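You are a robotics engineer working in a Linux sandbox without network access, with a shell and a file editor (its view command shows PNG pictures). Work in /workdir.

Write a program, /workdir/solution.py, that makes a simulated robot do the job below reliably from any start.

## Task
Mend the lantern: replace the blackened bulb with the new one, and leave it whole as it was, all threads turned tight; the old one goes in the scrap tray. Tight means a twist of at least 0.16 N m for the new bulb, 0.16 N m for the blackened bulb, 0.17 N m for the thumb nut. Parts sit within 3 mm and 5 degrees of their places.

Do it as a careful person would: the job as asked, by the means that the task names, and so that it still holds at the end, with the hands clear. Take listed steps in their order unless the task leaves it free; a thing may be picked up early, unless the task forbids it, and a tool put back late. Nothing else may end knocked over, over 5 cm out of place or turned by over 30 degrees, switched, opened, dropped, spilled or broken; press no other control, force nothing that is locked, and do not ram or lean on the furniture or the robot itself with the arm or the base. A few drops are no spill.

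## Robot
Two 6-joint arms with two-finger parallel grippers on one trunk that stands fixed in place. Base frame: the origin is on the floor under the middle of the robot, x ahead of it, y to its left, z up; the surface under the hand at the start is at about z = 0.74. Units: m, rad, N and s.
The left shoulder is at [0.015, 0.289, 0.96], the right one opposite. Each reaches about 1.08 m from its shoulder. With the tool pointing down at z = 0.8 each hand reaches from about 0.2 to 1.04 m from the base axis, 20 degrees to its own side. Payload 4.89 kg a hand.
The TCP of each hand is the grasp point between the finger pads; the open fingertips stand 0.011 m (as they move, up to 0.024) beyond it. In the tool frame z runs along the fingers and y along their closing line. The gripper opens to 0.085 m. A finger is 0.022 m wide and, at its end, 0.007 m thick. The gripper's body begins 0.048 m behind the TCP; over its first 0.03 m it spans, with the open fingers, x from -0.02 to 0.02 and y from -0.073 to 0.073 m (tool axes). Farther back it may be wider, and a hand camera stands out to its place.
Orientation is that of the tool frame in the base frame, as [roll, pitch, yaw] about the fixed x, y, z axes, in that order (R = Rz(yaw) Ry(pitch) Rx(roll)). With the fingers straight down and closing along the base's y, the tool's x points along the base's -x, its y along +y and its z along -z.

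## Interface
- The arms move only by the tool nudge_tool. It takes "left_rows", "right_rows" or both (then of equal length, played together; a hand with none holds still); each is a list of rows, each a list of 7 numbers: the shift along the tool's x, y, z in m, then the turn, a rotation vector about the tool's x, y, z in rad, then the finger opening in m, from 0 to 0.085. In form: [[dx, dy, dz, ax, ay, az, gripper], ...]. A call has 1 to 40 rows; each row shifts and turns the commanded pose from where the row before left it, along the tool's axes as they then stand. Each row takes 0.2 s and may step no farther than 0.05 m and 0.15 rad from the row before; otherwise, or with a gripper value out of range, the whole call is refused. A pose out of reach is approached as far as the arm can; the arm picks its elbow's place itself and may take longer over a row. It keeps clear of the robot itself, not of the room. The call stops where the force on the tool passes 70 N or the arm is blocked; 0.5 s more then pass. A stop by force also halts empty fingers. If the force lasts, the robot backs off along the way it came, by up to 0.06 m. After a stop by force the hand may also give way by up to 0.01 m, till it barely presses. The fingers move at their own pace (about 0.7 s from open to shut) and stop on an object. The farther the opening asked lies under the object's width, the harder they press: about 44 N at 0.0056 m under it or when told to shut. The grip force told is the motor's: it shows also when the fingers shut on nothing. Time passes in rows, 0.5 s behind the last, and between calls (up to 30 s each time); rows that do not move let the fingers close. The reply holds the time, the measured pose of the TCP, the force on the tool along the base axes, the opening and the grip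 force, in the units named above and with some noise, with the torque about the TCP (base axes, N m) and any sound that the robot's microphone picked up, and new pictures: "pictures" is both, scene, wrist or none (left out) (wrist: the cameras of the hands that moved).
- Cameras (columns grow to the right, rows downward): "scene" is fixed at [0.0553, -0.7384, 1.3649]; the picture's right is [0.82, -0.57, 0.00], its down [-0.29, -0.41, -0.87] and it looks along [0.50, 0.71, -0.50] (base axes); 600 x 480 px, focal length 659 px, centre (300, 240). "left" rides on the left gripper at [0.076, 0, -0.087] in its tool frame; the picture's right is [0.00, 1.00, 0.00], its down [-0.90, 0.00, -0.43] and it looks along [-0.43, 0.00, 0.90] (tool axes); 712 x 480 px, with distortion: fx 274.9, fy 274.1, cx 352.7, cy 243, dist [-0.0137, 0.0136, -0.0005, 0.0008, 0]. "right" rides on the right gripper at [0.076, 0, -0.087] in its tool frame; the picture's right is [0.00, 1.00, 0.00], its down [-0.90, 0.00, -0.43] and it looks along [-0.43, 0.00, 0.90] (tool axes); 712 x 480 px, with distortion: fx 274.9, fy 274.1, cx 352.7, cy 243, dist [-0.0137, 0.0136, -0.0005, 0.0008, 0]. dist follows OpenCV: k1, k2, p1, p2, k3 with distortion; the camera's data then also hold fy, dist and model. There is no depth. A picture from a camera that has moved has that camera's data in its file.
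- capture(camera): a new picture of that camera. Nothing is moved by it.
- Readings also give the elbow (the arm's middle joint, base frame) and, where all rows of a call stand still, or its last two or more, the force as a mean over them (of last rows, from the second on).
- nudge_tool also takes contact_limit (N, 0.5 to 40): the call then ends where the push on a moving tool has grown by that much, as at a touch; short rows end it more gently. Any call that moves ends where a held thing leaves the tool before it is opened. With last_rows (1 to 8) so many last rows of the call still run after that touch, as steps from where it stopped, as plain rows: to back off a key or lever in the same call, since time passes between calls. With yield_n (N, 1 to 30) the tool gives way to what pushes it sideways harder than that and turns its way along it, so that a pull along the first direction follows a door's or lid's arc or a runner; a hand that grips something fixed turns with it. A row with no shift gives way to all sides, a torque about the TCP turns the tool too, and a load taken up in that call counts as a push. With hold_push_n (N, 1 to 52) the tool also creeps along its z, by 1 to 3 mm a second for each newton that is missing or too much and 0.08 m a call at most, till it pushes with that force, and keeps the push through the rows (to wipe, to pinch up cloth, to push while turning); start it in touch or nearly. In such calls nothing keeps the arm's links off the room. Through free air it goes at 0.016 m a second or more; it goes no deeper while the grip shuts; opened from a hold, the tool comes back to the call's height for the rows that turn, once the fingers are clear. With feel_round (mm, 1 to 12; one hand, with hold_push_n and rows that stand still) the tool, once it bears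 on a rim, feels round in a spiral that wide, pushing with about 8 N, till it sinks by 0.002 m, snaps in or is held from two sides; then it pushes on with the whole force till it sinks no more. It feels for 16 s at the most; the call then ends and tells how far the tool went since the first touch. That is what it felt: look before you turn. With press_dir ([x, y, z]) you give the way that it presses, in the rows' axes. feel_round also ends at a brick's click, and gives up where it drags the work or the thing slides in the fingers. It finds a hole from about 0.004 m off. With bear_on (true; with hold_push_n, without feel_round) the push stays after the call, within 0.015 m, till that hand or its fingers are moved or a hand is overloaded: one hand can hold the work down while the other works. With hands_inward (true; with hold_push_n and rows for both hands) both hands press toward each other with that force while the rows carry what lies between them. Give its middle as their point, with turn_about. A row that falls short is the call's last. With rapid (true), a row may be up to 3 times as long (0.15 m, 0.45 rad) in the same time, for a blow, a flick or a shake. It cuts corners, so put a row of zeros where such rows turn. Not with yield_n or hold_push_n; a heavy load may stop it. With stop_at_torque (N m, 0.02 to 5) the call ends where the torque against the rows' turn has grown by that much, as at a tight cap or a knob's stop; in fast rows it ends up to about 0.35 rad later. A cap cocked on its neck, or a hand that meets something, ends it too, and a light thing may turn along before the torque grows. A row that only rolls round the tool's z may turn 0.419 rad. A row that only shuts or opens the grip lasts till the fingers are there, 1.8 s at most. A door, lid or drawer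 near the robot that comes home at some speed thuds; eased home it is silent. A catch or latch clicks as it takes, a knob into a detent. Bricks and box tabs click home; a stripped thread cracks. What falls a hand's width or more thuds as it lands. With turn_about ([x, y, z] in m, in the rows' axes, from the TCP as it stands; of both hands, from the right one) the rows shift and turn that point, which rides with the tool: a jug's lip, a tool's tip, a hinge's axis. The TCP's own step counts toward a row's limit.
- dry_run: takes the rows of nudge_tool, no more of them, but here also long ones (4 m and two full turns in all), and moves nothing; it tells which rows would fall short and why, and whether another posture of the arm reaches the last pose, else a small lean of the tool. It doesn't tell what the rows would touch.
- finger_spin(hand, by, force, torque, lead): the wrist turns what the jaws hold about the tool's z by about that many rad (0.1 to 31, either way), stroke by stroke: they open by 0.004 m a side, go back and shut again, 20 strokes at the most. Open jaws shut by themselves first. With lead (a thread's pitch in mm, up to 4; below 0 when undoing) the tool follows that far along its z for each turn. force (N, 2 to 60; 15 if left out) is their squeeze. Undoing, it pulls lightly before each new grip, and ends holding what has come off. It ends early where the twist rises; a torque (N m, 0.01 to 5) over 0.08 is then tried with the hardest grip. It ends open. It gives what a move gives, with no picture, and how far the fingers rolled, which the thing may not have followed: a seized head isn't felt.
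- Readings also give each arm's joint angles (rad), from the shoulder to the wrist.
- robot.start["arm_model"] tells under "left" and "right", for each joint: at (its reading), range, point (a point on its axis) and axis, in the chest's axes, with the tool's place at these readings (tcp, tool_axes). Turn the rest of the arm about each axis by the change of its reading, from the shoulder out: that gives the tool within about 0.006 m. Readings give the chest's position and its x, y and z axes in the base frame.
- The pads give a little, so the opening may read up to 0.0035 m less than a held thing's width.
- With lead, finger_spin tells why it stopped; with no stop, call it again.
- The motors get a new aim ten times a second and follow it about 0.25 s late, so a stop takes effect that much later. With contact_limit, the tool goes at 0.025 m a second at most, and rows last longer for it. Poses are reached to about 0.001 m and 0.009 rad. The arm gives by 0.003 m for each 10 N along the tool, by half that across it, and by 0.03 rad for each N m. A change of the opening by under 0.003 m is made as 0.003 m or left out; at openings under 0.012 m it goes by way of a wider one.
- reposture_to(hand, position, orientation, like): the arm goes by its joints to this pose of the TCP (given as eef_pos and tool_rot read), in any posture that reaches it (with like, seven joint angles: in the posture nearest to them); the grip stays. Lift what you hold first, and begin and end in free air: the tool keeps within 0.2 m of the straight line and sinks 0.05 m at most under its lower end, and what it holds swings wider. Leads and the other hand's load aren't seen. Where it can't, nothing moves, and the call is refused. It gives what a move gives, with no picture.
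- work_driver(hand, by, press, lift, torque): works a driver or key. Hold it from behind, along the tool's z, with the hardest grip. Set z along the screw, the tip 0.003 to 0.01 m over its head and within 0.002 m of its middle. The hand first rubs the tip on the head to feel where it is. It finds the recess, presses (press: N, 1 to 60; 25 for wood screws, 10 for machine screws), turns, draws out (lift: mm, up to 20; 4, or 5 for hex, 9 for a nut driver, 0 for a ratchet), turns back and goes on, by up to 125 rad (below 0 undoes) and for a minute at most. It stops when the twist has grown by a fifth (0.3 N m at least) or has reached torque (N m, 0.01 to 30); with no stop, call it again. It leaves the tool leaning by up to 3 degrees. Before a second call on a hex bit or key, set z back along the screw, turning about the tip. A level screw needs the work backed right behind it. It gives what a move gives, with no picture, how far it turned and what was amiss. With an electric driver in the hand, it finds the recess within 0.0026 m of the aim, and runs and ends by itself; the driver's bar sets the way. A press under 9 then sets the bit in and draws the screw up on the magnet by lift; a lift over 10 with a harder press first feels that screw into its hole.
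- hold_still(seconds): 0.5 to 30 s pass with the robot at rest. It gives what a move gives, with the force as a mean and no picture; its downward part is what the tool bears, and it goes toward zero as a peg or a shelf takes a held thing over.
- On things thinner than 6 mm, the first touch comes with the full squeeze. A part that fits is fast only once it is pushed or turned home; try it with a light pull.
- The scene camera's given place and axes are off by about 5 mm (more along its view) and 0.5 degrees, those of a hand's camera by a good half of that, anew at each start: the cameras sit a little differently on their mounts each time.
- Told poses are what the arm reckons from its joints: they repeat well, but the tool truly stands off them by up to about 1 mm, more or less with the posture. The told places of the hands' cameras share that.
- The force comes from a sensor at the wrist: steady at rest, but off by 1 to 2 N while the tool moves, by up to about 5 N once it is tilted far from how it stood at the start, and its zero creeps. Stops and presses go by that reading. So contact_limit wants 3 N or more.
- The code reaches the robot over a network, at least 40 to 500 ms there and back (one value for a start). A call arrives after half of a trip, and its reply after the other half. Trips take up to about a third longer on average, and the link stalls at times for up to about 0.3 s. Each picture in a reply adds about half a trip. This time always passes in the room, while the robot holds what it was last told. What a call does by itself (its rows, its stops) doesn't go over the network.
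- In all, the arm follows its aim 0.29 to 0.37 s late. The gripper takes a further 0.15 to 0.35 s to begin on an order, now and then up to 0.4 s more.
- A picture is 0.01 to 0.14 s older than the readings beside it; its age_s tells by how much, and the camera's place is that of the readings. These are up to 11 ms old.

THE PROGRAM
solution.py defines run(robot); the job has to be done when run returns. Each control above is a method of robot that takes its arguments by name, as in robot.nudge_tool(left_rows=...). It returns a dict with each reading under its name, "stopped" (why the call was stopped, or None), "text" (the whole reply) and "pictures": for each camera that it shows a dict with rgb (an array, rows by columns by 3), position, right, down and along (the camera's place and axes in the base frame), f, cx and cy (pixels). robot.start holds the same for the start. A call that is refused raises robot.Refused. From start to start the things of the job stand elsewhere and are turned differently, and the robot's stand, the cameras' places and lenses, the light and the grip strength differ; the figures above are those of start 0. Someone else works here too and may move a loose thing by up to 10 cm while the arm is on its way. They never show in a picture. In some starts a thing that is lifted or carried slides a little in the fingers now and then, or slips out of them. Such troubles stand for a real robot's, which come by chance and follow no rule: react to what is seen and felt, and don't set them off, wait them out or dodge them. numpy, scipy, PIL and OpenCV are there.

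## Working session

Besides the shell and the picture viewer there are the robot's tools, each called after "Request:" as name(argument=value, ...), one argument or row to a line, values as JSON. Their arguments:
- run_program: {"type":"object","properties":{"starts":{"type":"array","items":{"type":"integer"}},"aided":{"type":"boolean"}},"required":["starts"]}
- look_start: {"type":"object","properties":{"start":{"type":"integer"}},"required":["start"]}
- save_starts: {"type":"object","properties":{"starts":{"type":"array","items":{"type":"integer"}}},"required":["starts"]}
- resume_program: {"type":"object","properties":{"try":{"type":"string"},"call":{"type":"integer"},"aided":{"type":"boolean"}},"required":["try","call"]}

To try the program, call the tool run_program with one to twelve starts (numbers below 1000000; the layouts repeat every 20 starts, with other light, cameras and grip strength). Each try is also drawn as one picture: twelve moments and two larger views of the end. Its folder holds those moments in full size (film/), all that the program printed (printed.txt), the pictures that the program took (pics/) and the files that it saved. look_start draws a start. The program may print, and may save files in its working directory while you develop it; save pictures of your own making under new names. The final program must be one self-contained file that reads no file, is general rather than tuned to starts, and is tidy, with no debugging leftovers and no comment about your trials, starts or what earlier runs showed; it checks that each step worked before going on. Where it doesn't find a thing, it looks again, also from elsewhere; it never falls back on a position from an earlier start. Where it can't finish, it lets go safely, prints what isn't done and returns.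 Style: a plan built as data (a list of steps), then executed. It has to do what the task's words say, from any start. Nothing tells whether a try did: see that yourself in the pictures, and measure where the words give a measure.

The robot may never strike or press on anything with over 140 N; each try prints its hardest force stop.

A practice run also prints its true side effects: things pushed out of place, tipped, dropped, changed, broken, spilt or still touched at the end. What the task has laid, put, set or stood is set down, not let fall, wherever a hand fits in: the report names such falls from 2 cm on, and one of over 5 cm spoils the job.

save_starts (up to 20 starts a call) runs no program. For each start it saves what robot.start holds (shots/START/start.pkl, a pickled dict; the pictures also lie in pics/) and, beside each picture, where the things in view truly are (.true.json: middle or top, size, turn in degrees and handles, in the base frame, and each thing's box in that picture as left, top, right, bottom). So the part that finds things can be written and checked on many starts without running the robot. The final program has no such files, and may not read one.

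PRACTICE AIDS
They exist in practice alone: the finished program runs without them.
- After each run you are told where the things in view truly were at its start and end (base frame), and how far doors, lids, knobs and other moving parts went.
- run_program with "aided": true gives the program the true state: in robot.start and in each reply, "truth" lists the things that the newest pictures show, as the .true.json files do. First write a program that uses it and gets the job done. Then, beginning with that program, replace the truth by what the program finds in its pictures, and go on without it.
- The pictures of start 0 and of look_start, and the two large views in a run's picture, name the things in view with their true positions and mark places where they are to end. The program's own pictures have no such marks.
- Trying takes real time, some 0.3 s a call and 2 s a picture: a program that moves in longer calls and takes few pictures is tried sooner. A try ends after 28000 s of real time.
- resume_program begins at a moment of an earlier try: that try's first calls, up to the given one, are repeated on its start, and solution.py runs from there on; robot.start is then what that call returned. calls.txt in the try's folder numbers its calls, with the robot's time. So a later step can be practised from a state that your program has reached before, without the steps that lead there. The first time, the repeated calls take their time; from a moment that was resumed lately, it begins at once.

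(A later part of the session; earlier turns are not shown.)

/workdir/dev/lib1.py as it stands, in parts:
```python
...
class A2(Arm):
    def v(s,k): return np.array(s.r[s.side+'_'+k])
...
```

```bash
cd /workdir && ls runs/007_start12 runs/007_start12/pics runs/007_start8/pics | head -150; cat dev/mont.py dev/short.sh
```

```text
runs/007_start12:
calls.txt
film
film.png
log.pkl
log.txt
pics
printed.txt
solution.py

runs/007_start12/pics:
000_left.json
000_left.png
000_right.json
000_right.png
000_scene.json
000_scene.png
036_right.json
036_right.png
037_right.json
037_right.png
041_right.json
041_right.png
043_right.json
043_right.png
078_right.json
078_right.png
079_right.json
079_right.png
082_right.json
082_right.png
084_right.json
084_right.png
087_right.json
087_right.png
089_right.json
089_right.png
090_right.json
090_right.png
091_right.json
091_right.png
092_right.json
092_right.png
092_scene.json
092_scene.png
094_right.json
094_right.png
095_right.json
095_right.png
096_right.json
096_right.png
098_right.json
098_right.png
099_right.json
099_right.png
099_scene.json
099_scene.png
100_right.json
100_right.png
120_right.json
120_right.png
122_right.json
122_right.png
125_right.json
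125_right.png
125_scene.json
125_scene.png
127_right.json
127_right.png
127_scene.json
127_scene.png
128_right.json
128_right.png
129_right.json
129_right.png
139_right.json
139_right.png
143_right.json
143_right.png
171_right.json
171_right.png
179_right.json
179_right.png
180_right.json
180_right.png
181_right.json
181_right.png
183_right.json
183_right.png
186_right.json
186_right.png
192_right.json
192_right.png
194_right.json
194_right.png
196_right.json
196_right.png
258_right.json
258_right.png
260_right.json
260_right.png
266_right.json
266_right.png
268_right.json
268_right.png
271_right.json
271_right.png
290_right.json
290_right.png

runs/007_start8/pics:
000_left.json
000_left.png
000_right.json
000_right.png
000_scene.json
000_scene.png
036_left.json
036_left.png
037_left.json
037_left.png
041_left.json
041_left.png
043_left.json
043_left.png
078_left.json
078_left.png
079_left.json
079_left.png
082_left.json
082_left.png
084_left.json
084_left.png
087_left.json
087_left.png
089_left.json
089_left.png
092_left.json
092_left.png
093_left.json
093_left.png
094_left.json
094_left.png
094_scene.json
094_scene.png
096_left.json
096_left.png
097_left.json
097_left.png
098_left.json
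import sys
from PIL import Image
# mont.py out cols scale files...
out,cols,scale=sys.argv[1],int(sys.argv[2]),float(sys.argv[3])
ims=[]
for f in sys.argv[4:]:
    if '@' in f:
        f,c=f.split('@'); im=Image.open(f).convert('RGB').crop(tuple(int(v) for v in c.split(',')))
    else: im=Image.open(f).convert('RGB')
    ims.append(im.resize((int(im.width*scale),int(im.height*scale)),Image.LANCZOS))
w=max(i.width for i in ims);h=max(i.height for i in ims)
M=Image.new('RGB',(w*cols,h*((len(ims)+cols-1)//cols)))
for i,im in enumerate(ims): M.paste(im,((i%cols)*w,(i//cols)*h))
M.save(out)
#!/bin/bash
sed -E 's/stopped in row ([0-9]+) \((left|right) hand\): /STOP\1 /; s/, /,/g' | cut -c1-${1:-210}
```

```bash
cd /workdir && P=runs/007_start12/pics; python dev/mont.py dev/v.png 3 0.9 $P/036_right.png $P/037_right.png $P/041_right.png $P/043_right.png $P/087_right.png $P/089_right.png $P/090_right.png $P/092_right.png $P/096_right.png; python dev/mont.py dev/v2.png 3 0.9 $P/098_right.png $P/099_right.png $P/100_right.png $P/120_right.png $P/122_right.png $P/127_right.png $P/128_right.png $P/129_right.png $P/139_right.png
```

```text
(no output)
```

View /workdir/dev/v.png

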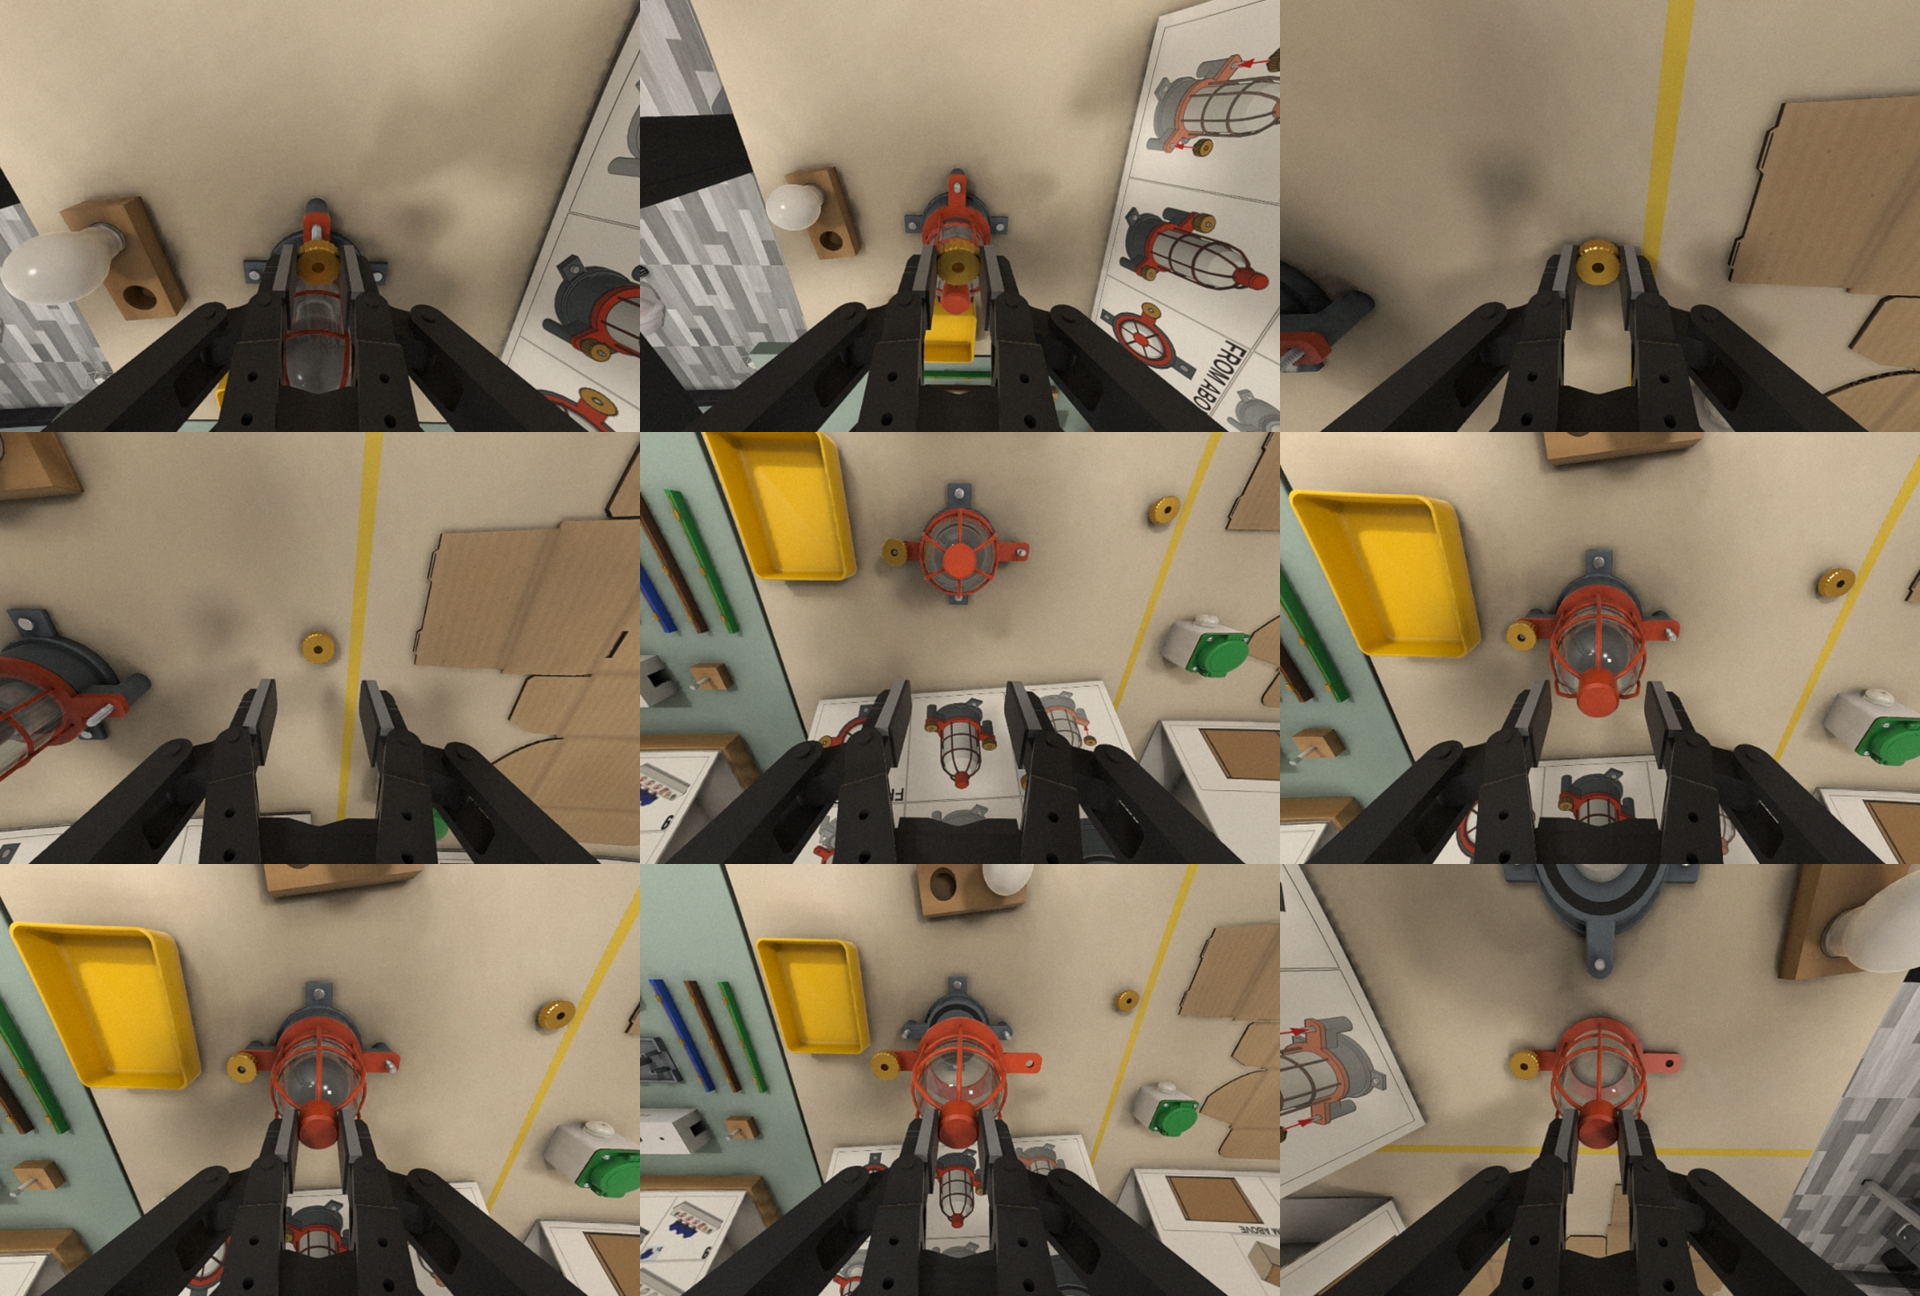

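View /workdir/dev/v2.png

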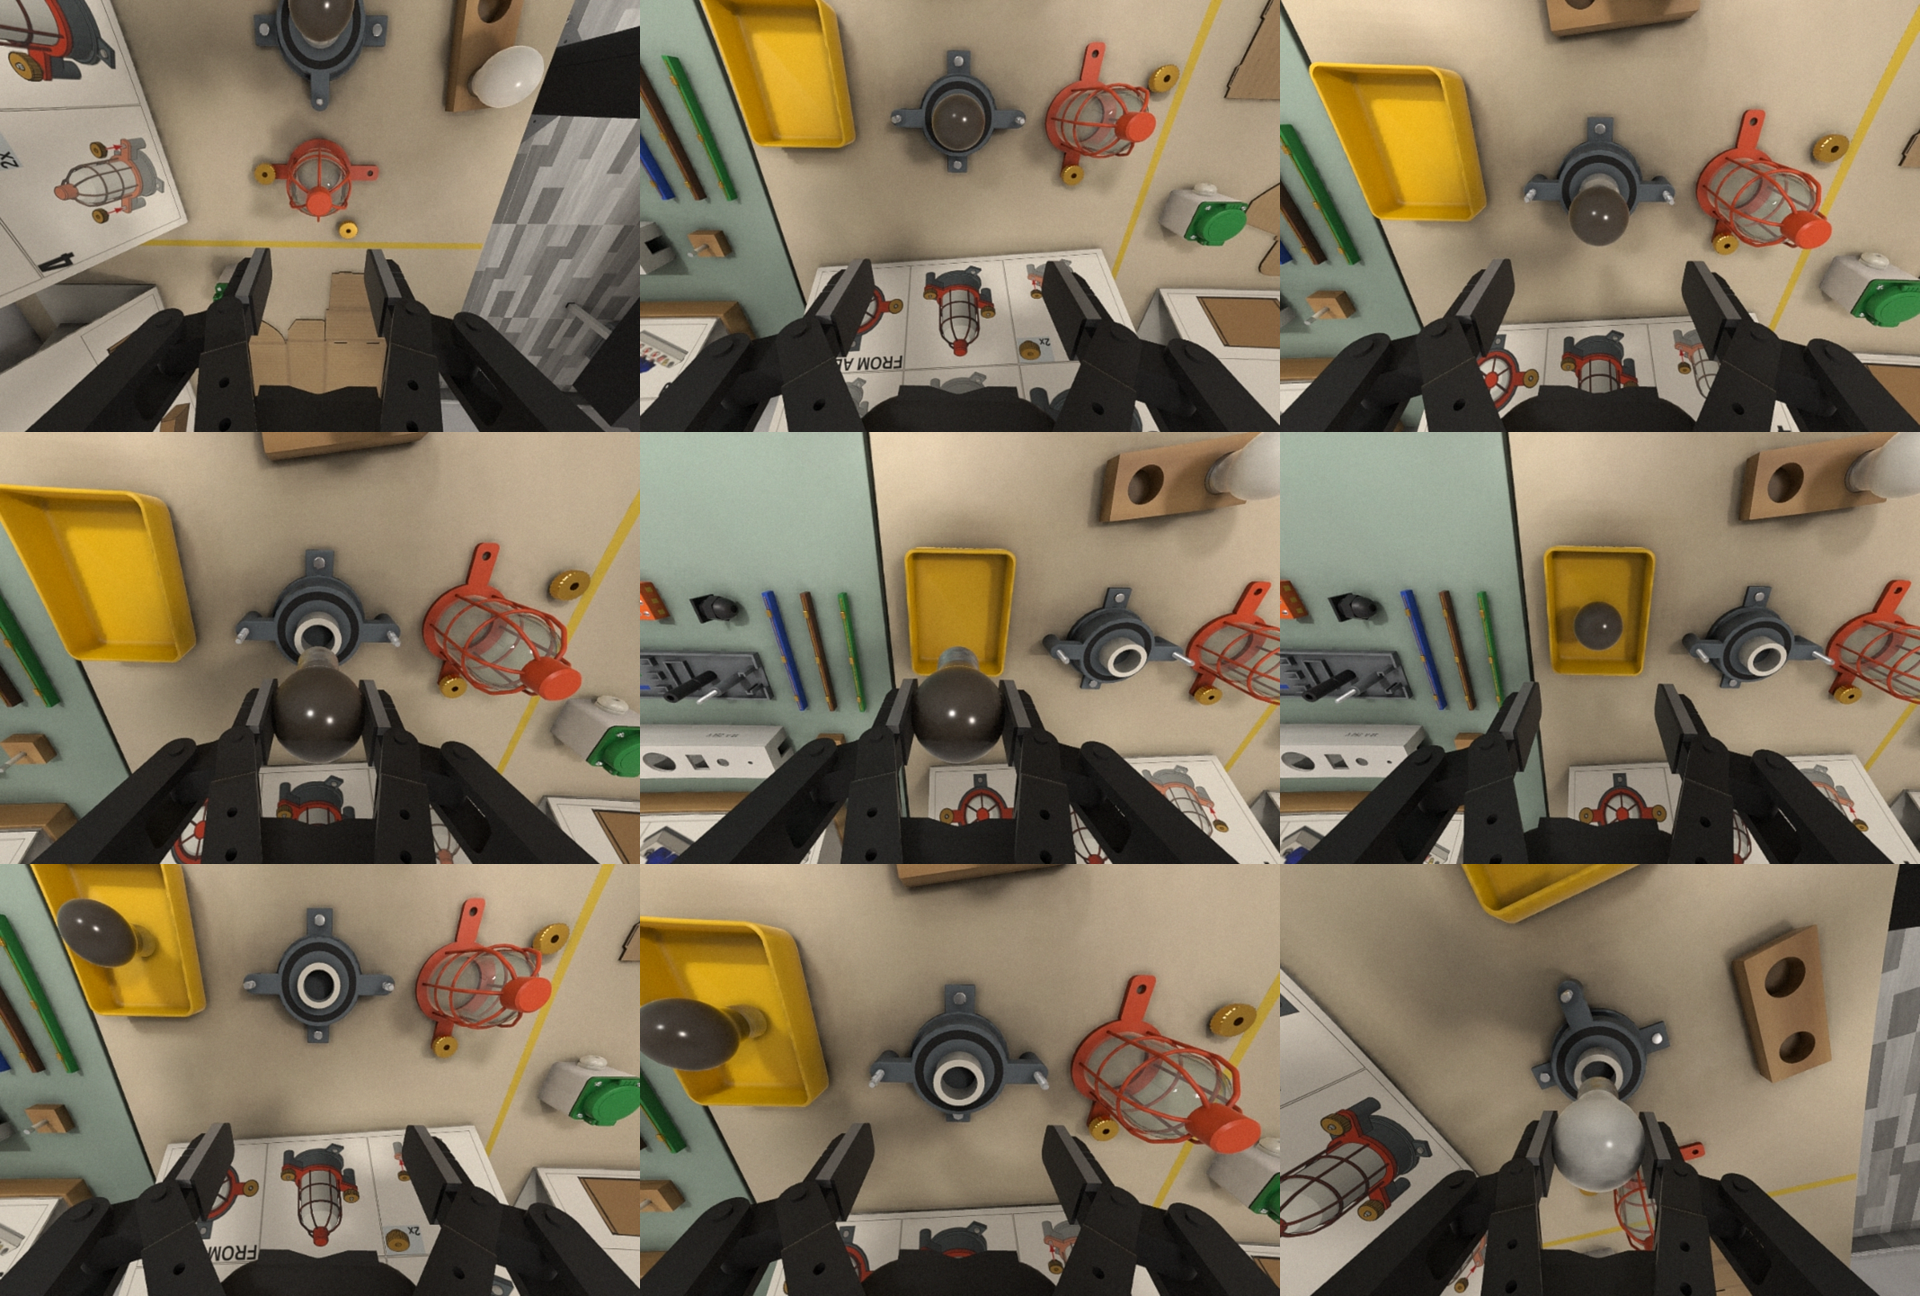

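```bash
cd /workdir && P=runs/007_start12/pics; python dev/mont.py dev/v.png 3 0.9 $P/171_right.png $P/179_right.png $P/180_right.png $P/181_right.png $P/186_right.png $P/192_right.png ; python - <<'E'
import pickle,numpy as np
from PIL import Image
import cv2
ims=[]
for s in (1,2,3,4,5,7,8,12,14,15,17,18):
    L=pickle.load(open(f'runs/005_start{s}/log.pkl','rb'))
    d=dict(L)
    r=d['survey']
    k=[k for k in r['pictures'] if k!='scene'][0]
    ims.append(r['pictures'][k]['rgb'])
M=np.vstack([np.hstack(ims[i*3:i*3+3]) for i in range(4)])
Image.fromarray(M).resize((1920,int(1920*M.shape[0]/M.shape[1]))).save('dev/v2.png')
print({k:(v if k!='rgb' else 0) for k,v in r['pictures'][k].items()})
print(r['truth'])
E
cat dev/e4.py
```

```text
{'position': array([ 0.385 , -0.0107,  1.1673]), 'right': array([-9.e-04,  1.e+00, -5.e-04]), 'down': array([0.903 , 0.001 , 0.4297]), 'along': array([ 4.297e-01, -1.000e-04, -9.030e-01]), 'f': 274.9, 'cx': 352.7, 'cy': 243.0, 'fy': 274.1, 'dist': array([-0.0137,  0.0136, -0.0005,  0.0008,  0.    ]), 'model': 'radial', 'age_s': 0.103, 'rgb': 0}
[{'name': 'caged glass', 'centre': [0.563, -0.01, 0.824], 'size': [0.144, 0.078, 0.108], 'yaw': -90.0, 'tilt': 0, 'foot_top_z': [0.77, 0.878]}, {'name': 'new bulb', 'centre': [0.467, 0.02, 0.781], 'size': [0.045, 0.045, 0.074], 'yaw': -111.0, 'tilt': 0, 'foot_top_z': [0.744, 0.818]}, {'name': 'thumb nut', 'centre': [0.563, 0.052, 0.782], 'size': [0.025, 0.024, 0.014], 'yaw': -90.0, 'tilt': 0, 'foot_top_z': [0.775, 0.789]}, {'name': 'thumb nut', 'centre': [0.563, -0.072, 0.782], 'size': [0.025, 0.024, 0.014], 'yaw': -90.0, 'tilt': 0, 'foot_top_z': [0.775, 0.789]}, {'name': 'blackened bulb', 'centre': [0.563, -0.01, 0.807], 'size': [0.045, 0.045, 0.074], 'yaw': -90.0, 'tilt': 0, 'foot_top_z': [0.77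, 0.844]}, {'name': 'scrap tray', 'top': [0.528, -0.18, 0.744], 'size': [0.09, 0.12], 'yaw': 90.0}, {'name': 'bulb holder', 'centre': [0.456, -0.007, 0.75], 'size': [0.11, 0.048, 0.02], 'yaw': -111.0, 'tilt': 0, 'foot_top_z': [0.74, 0.76]}, {'name': 'brown mailer front wall', 'centre': [0.405, 0.52, 0.741], 'moves': 'turns', 'axis': [0.0, 1.0, 0.0], 'pivot': [0.439, 0.52, 0.741], 'now': 0.0, 'shut_open': [90.0, 0.0]}, {'name': 'brown mailer', 'centre': [0.493, 0.52, 0.741], 'size': [0.186, 0.108, 0.003], 'yaw': -90.0, 'tilt': 0, 'foot_top_z': [0.74, 0.743]}, {'name': 'brown mailer right front ear', 'centre': [0.406, 0.406, 0.741], 'handles': [[0.41, 0.388, 0.741]], 'moves': 'turns', 'axis': [-1.0, 0.0, 0.0], 'pivot': [0.404, 0.43, 0.741], 'now': -0.0, 'shut_open': [90.0, 0.0]}, {'name': 'scrap tray', 'centre': [0.528, -0.18, 0.757], 'size': [0.1, 0.13, 0.035], 'yaw': -90.0, 'tilt': 0, 'foot_top_z': [0.74, 0.775]}, {'name': 'brown mailer right outer wall', 'centre': [0.493, 0.392, 0.741], 'moves': 'turns', 'axis': [-1.0, 0.0, 0.0], 'pivot': [0.493, 0.427, 0.741], 'now': -0.0, 'shut_open': [90.0, 0.0]}, {'name': 'brown mailer left front ear', 'centre': [0.406, 0.634, 0.741], 'handles': [[0.409, 0.652, 0.741]], 'moves': 'turns', 'axis': [1.0, 0.0, 0.0], 'pivot': [0.404, 0.61, 0.741], 'now': -0.0, 'shut_open': [90.0, 0.0]}, {'name': 'brown mailer right wall top', 'centre': [0.493, 0.354, 0.741], 'moves': 'turns', 'axis': [-1.0, 0.0, 0.0], 'pivot': [0.493, 0.358, 0.741], 'now': 0.0, 'shut_open': [90.0, 0.0]}, {'name': 'brown mailer back wall', 'centre': [0.581, 0.52, 0.741], 'moves': 'turns', 'axis': [0.0, -1.0, 0.0], 'pivot': [0.547, 0.52, 0.741], 'now': -0.0, 'shut_open': [90.0, 0.0]}, {'name': 'brown mailer left outer wall', 'centre': [0.493, 0.648, 0.741], 'moves': 'turns',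 'axis': [1.0, 0.0, 0.0], 'pivot': [0.493, 0.613, 0.741], 'now': -0.0, 'shut_open': [90.0, 0.0]}]
def run(robot):
    L=np.array(truth(robot.start,'caged glass')[0]['centre']); L[2]=0
    side='left' if L[1]>0.015 else 'right'
    other='right' if side=='left' else 'left'
    sg=1 if side=='left' else -1
    a=Arm(robot,side); b=Arm(robot,other)
    b.go([0.42,-sg*0.5,1.1]); a.r=b.r
    log=[]
    def tr(tag):
        d={}
        for n in ('new bulb','bulb holder','scrap tray','lantern leaflet'):
            for t in truth(a.r,n): d[n]=(t['centre'],t['yaw'],t['tilt'])
        print(tag,round(a.r['time'],1),a.r[side+'_eef_pos'],a.r[side+'_grip_width'],a.r[side+'_force'],d.get('new bulb'),d.get('scrap tray'),a.r['stopped'])
    def shot(tag):
        log.append((tag,{k:v for k,v in a.r.items() if k not in('text',)})); tr(tag)
    a.go([L[0]-0.1,L[1],1.08],down(),pictures='both'); shot('survey')
    a.go(L+[0.06,0,0.96],down(),pictures='wrist'); shot('top')
    a.go(L+[0.0,0.03,0.93],down(-np.pi/2),pictures='wrist'); shot('topL')
    a.go(L+[0.0,0.062,0.84],down(-np.pi/2),pictures='wrist'); shot('nutL')
    a.go(L+[0.0,0.062,0.93],down(-np.pi/2))
    a.go(L+[0.0,0.0,0.93],down(0),pictures='wrist'); shot('mid')
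    a.go(L+[0.0,-0.062,0.93],down(np.pi/2),pictures='wrist'); shot('topR')
    a.go(L+[0.0,-0.062,0.84],down(np.pi/2),pictures='wrist'); shot('nutR')
    a.go(L+[0.0,-0.062,0.95],down(np.pi/2))
    a.go(L+[-0.1,0,0.95],down(0),pictures='both'); shot('front')
    B=np.array(truth(a.r,'new bulb')[0]['centre']); B[2]=0
    a.go(B+[0,0,0.87],down(0),pictures='wrist'); shot('bulb')
    B=np.array(truth(a.r,'new bulb')[0]['centre']); B[2]=0
    a.go(B+[0,0,0.87],down(0),grip=0.07)
    a.go(B+[0,0,0.803],down(0),pictures='wrist'); shot('bulbopen')
    a.setgrip(0.0,pictures='wrist'); shot('bulbgrip')
    a.go(B+[0,0,0.84],down(0),pictures='wrist'); shot('lift')
    for k in range(2):
        a.go(B+[0,0.1,0.84],down(0),pictures='wrist'); shot('carry')
        a.go(B+[0,0,0.86],down(0),pictures='wrist'); shot('carry')
    a.go(B+[0,0,0.8],down(0),contact_limit=5,pictures='wrist'); shot('down')
    a.setgrip(0.07)
    a.go(B+[0,0,0.9],down(0),pictures='both'); shot('end')
    pickle.dump(log,open('log.pkl','wb'))
```

View /workdir/dev/v.png

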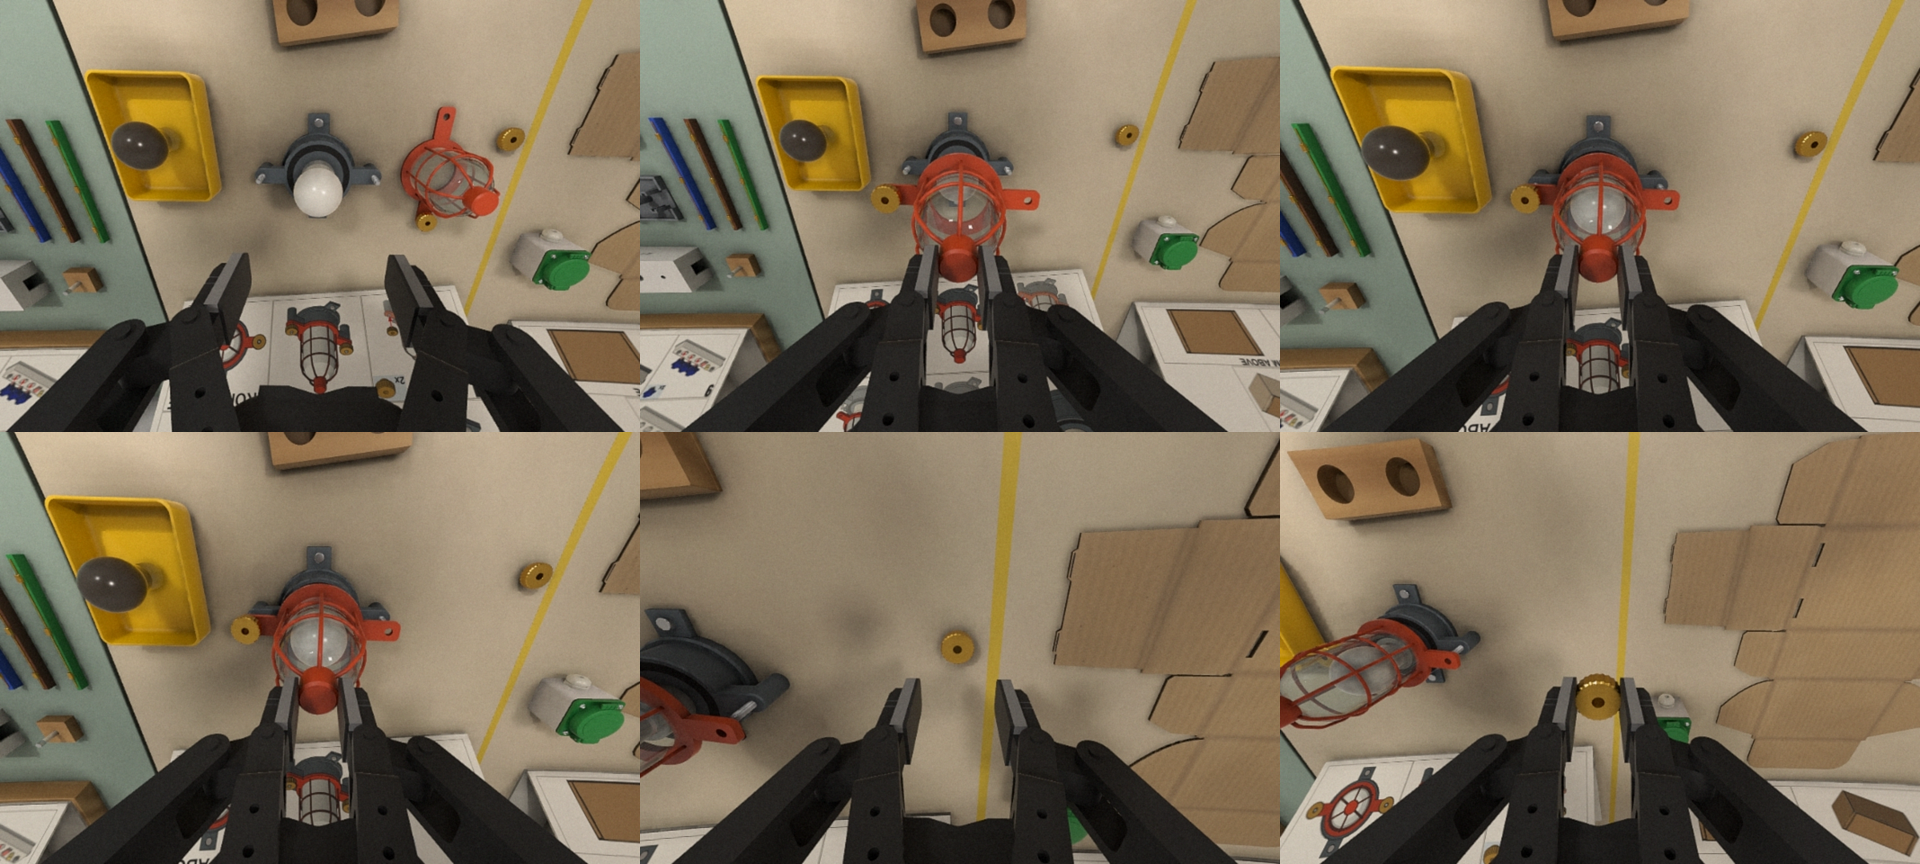

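View /workdir/dev/v2.png

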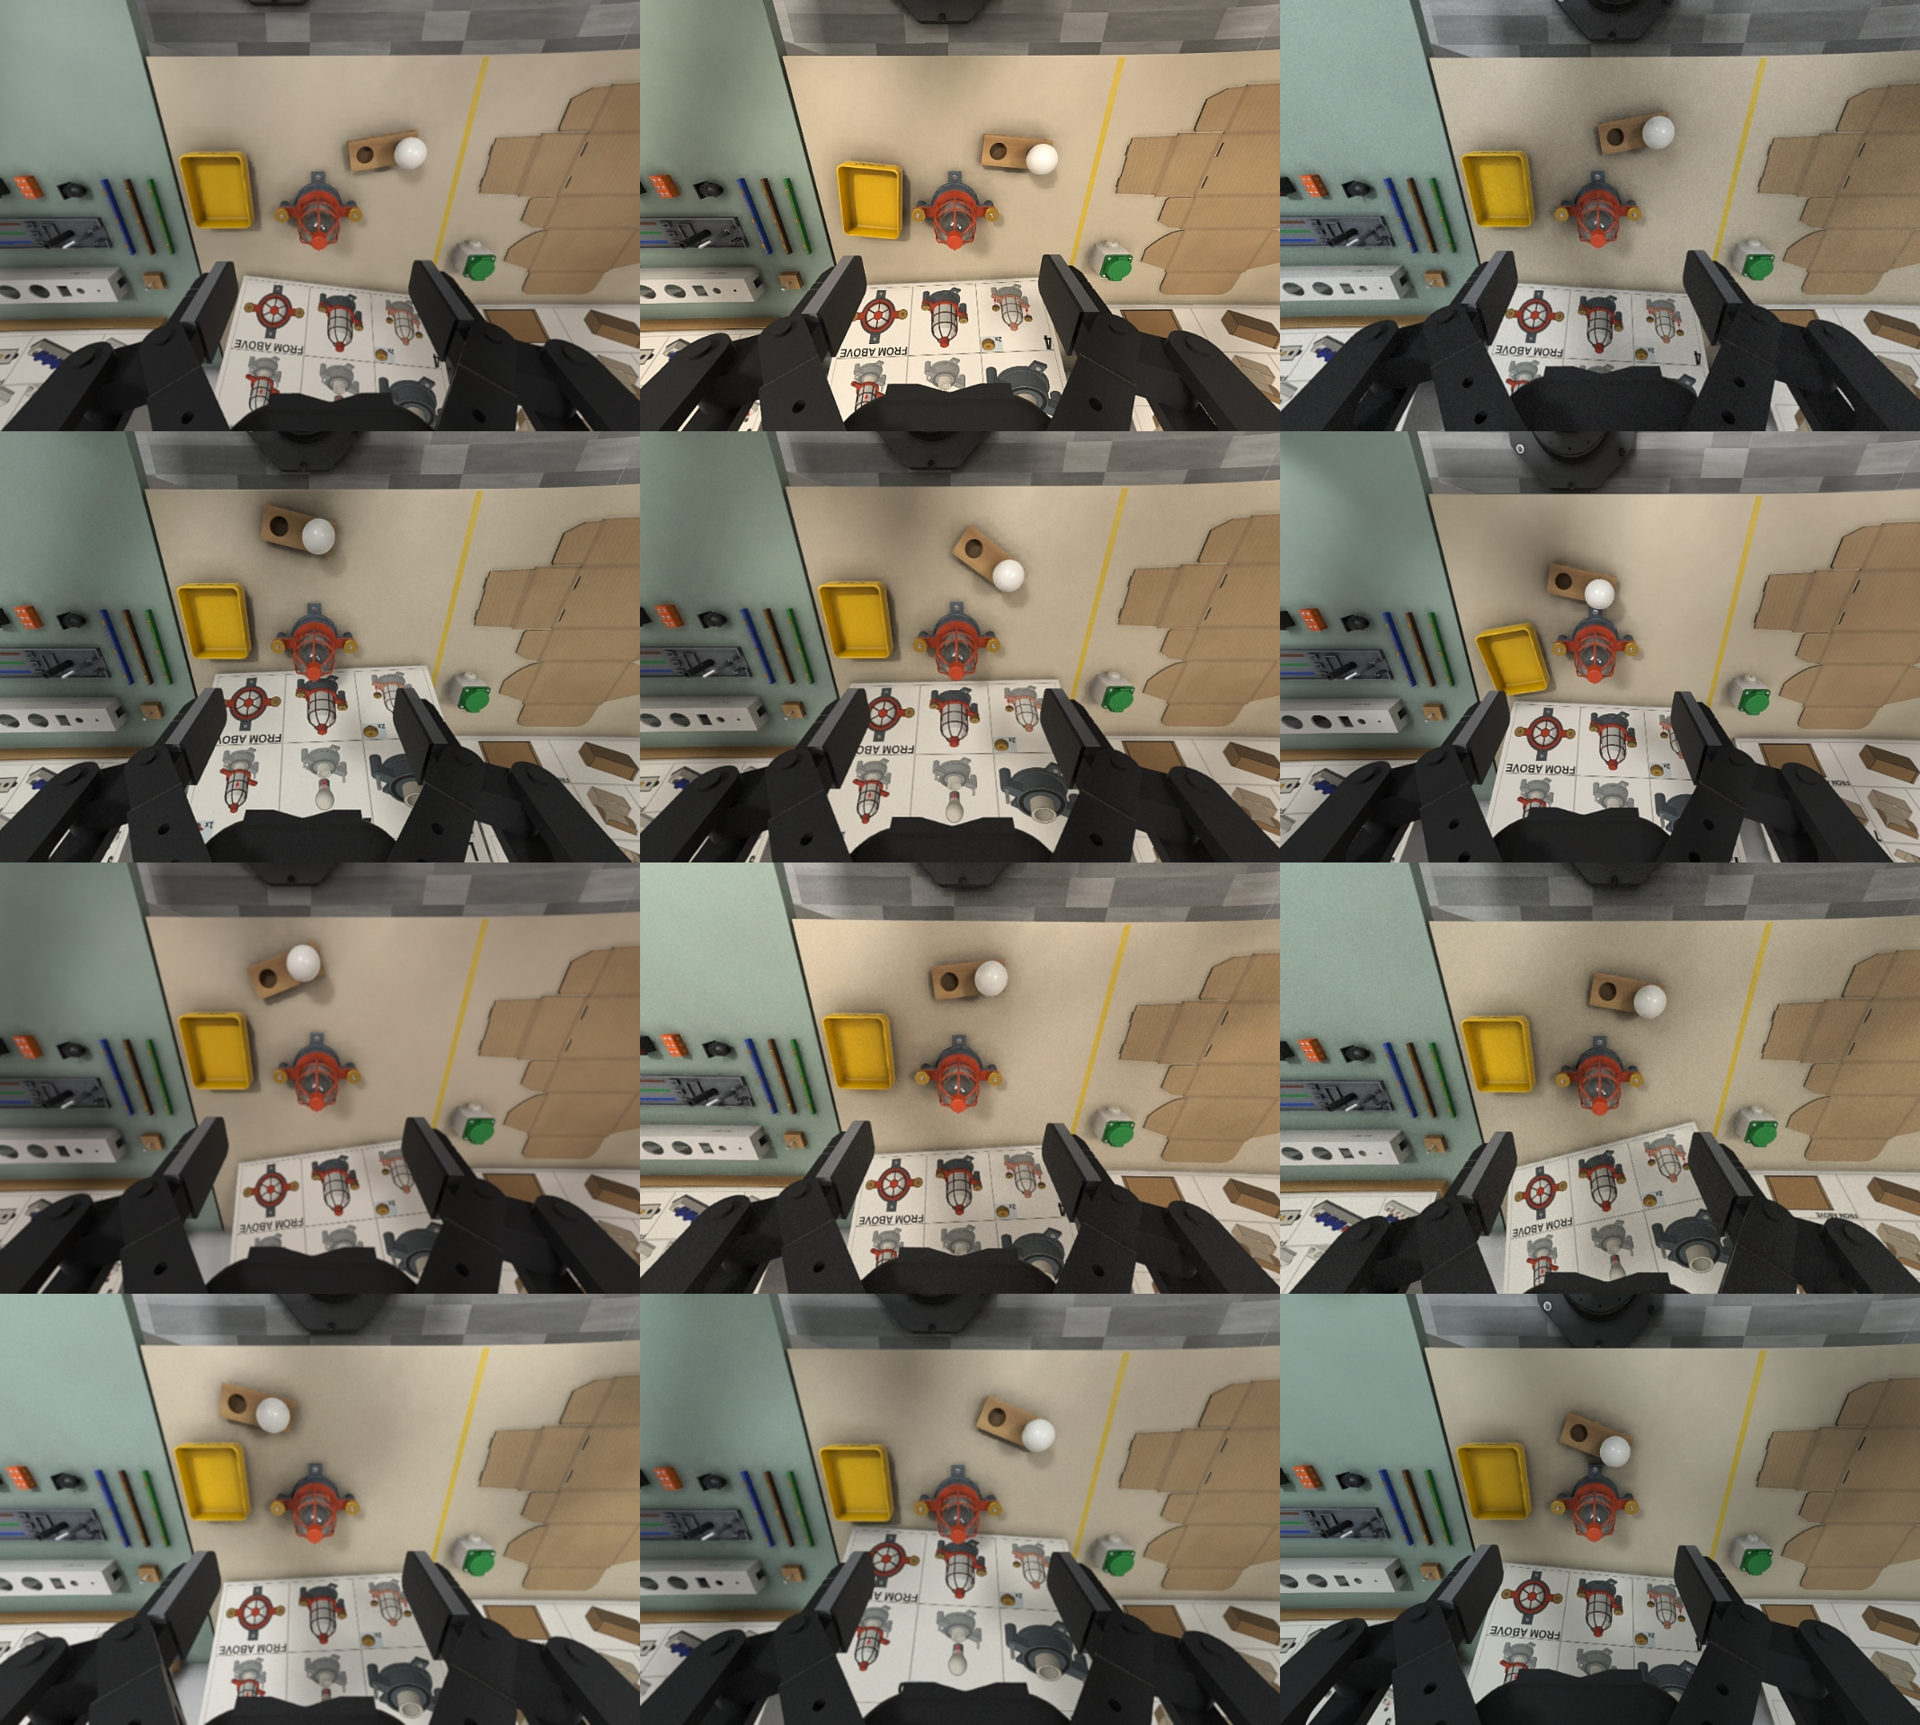

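```bash
cd /workdir && cat > dev/cam.py <<'E'
import numpy as np, cv2, pickle
from scipy.spatial.transform import Rotation as Rot
def proj(pic,P):
    R=np.array([pic['right'],pic['down'],pic['along']])
    q=(np.asarray(P,float)-pic['position'])@R.T
    x=q[...,0]/q[...,2];y=q[...,1]/q[...,2]
    k1,k2,p1,p2,k3=pic.get('dist',np.zeros(5))
    r=x*x+y*y; g=1+r*(k1+r*(k2+r*k3))
    return np.stack([pic['f']*(x*g+2*p1*x*y+p2*(r+2*x*x))+pic['cx'],pic.get('fy',pic['f'])*(y*g+p1*(r+2*y*y)+2*p2*x*y)+pic['cy']],-1)
def ortho(pic,c,half,res):
    t=np.arange(-half,half+1e-9,res)
    X,Y=np.meshgrid(t,t,indexing='ij')
    uv=proj(pic,np.stack([X+c[0],Y+c[1],X*0+c[2]],-1)).astype(np.float32)
    return cv2.remap(pic['rgb'],uv[...,0],uv[...,1],cv2.INTER_CUBIC)
def wrist(r): return [v for k,v in r['pictures'].items() if k!='scene'][0]
def tr(r,n): return [np.array(t['centre']) for t in r['truth'] if t['name']==n and 'centre' in t]
E
python - <<'E'
import sys; sys.path.insert(0,'dev')
from cam import *
from PIL import Image
rows=[]
for s in (1,3,8,12,17,18):
    d=dict(pickle.load(open(f'runs/005_start{s}/log.pkl','rb')))
    L=tr(d['survey'],'caged glass')[0]*[1,1,0]
    ims=[ortho(wrist(d[k]),L+o,0.024,0.0002) for k,o in (('top',[0,.062,.789]),('topL',[0,.062,.789]),('topL',[0,-.062,.789]),('nutL',[0,.062,.789]),('nutR',[0,-.062,.789]),('top',[0,0,.878]),('topL',[0,0,.878]),('top',[-.055,0,.747]))]
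    rows.append(np.hstack(ims)); print(s,wrist(d['top'])['dist'],wrist(d['top'])['f'])
Image.fromarray(np.vstack(rows)).save('dev/v.png')
E
```

```text
1 [-0.0137  0.0136 -0.0005  0.0008  0.    ] 274.9
3 [-0.0137  0.0136 -0.0005  0.0008  0.    ] 274.9
8 [-0.0137  0.0136 -0.0005  0.0008  0.    ] 274.9
12 [-0.0137  0.0136 -0.0005  0.0008  0.    ] 274.9
17 [-0.0137  0.0136 -0.0005  0.0008  0.    ] 274.9
18 [-0.0137  0.0136 -0.0005  0.0008  0.    ] 274.9
```

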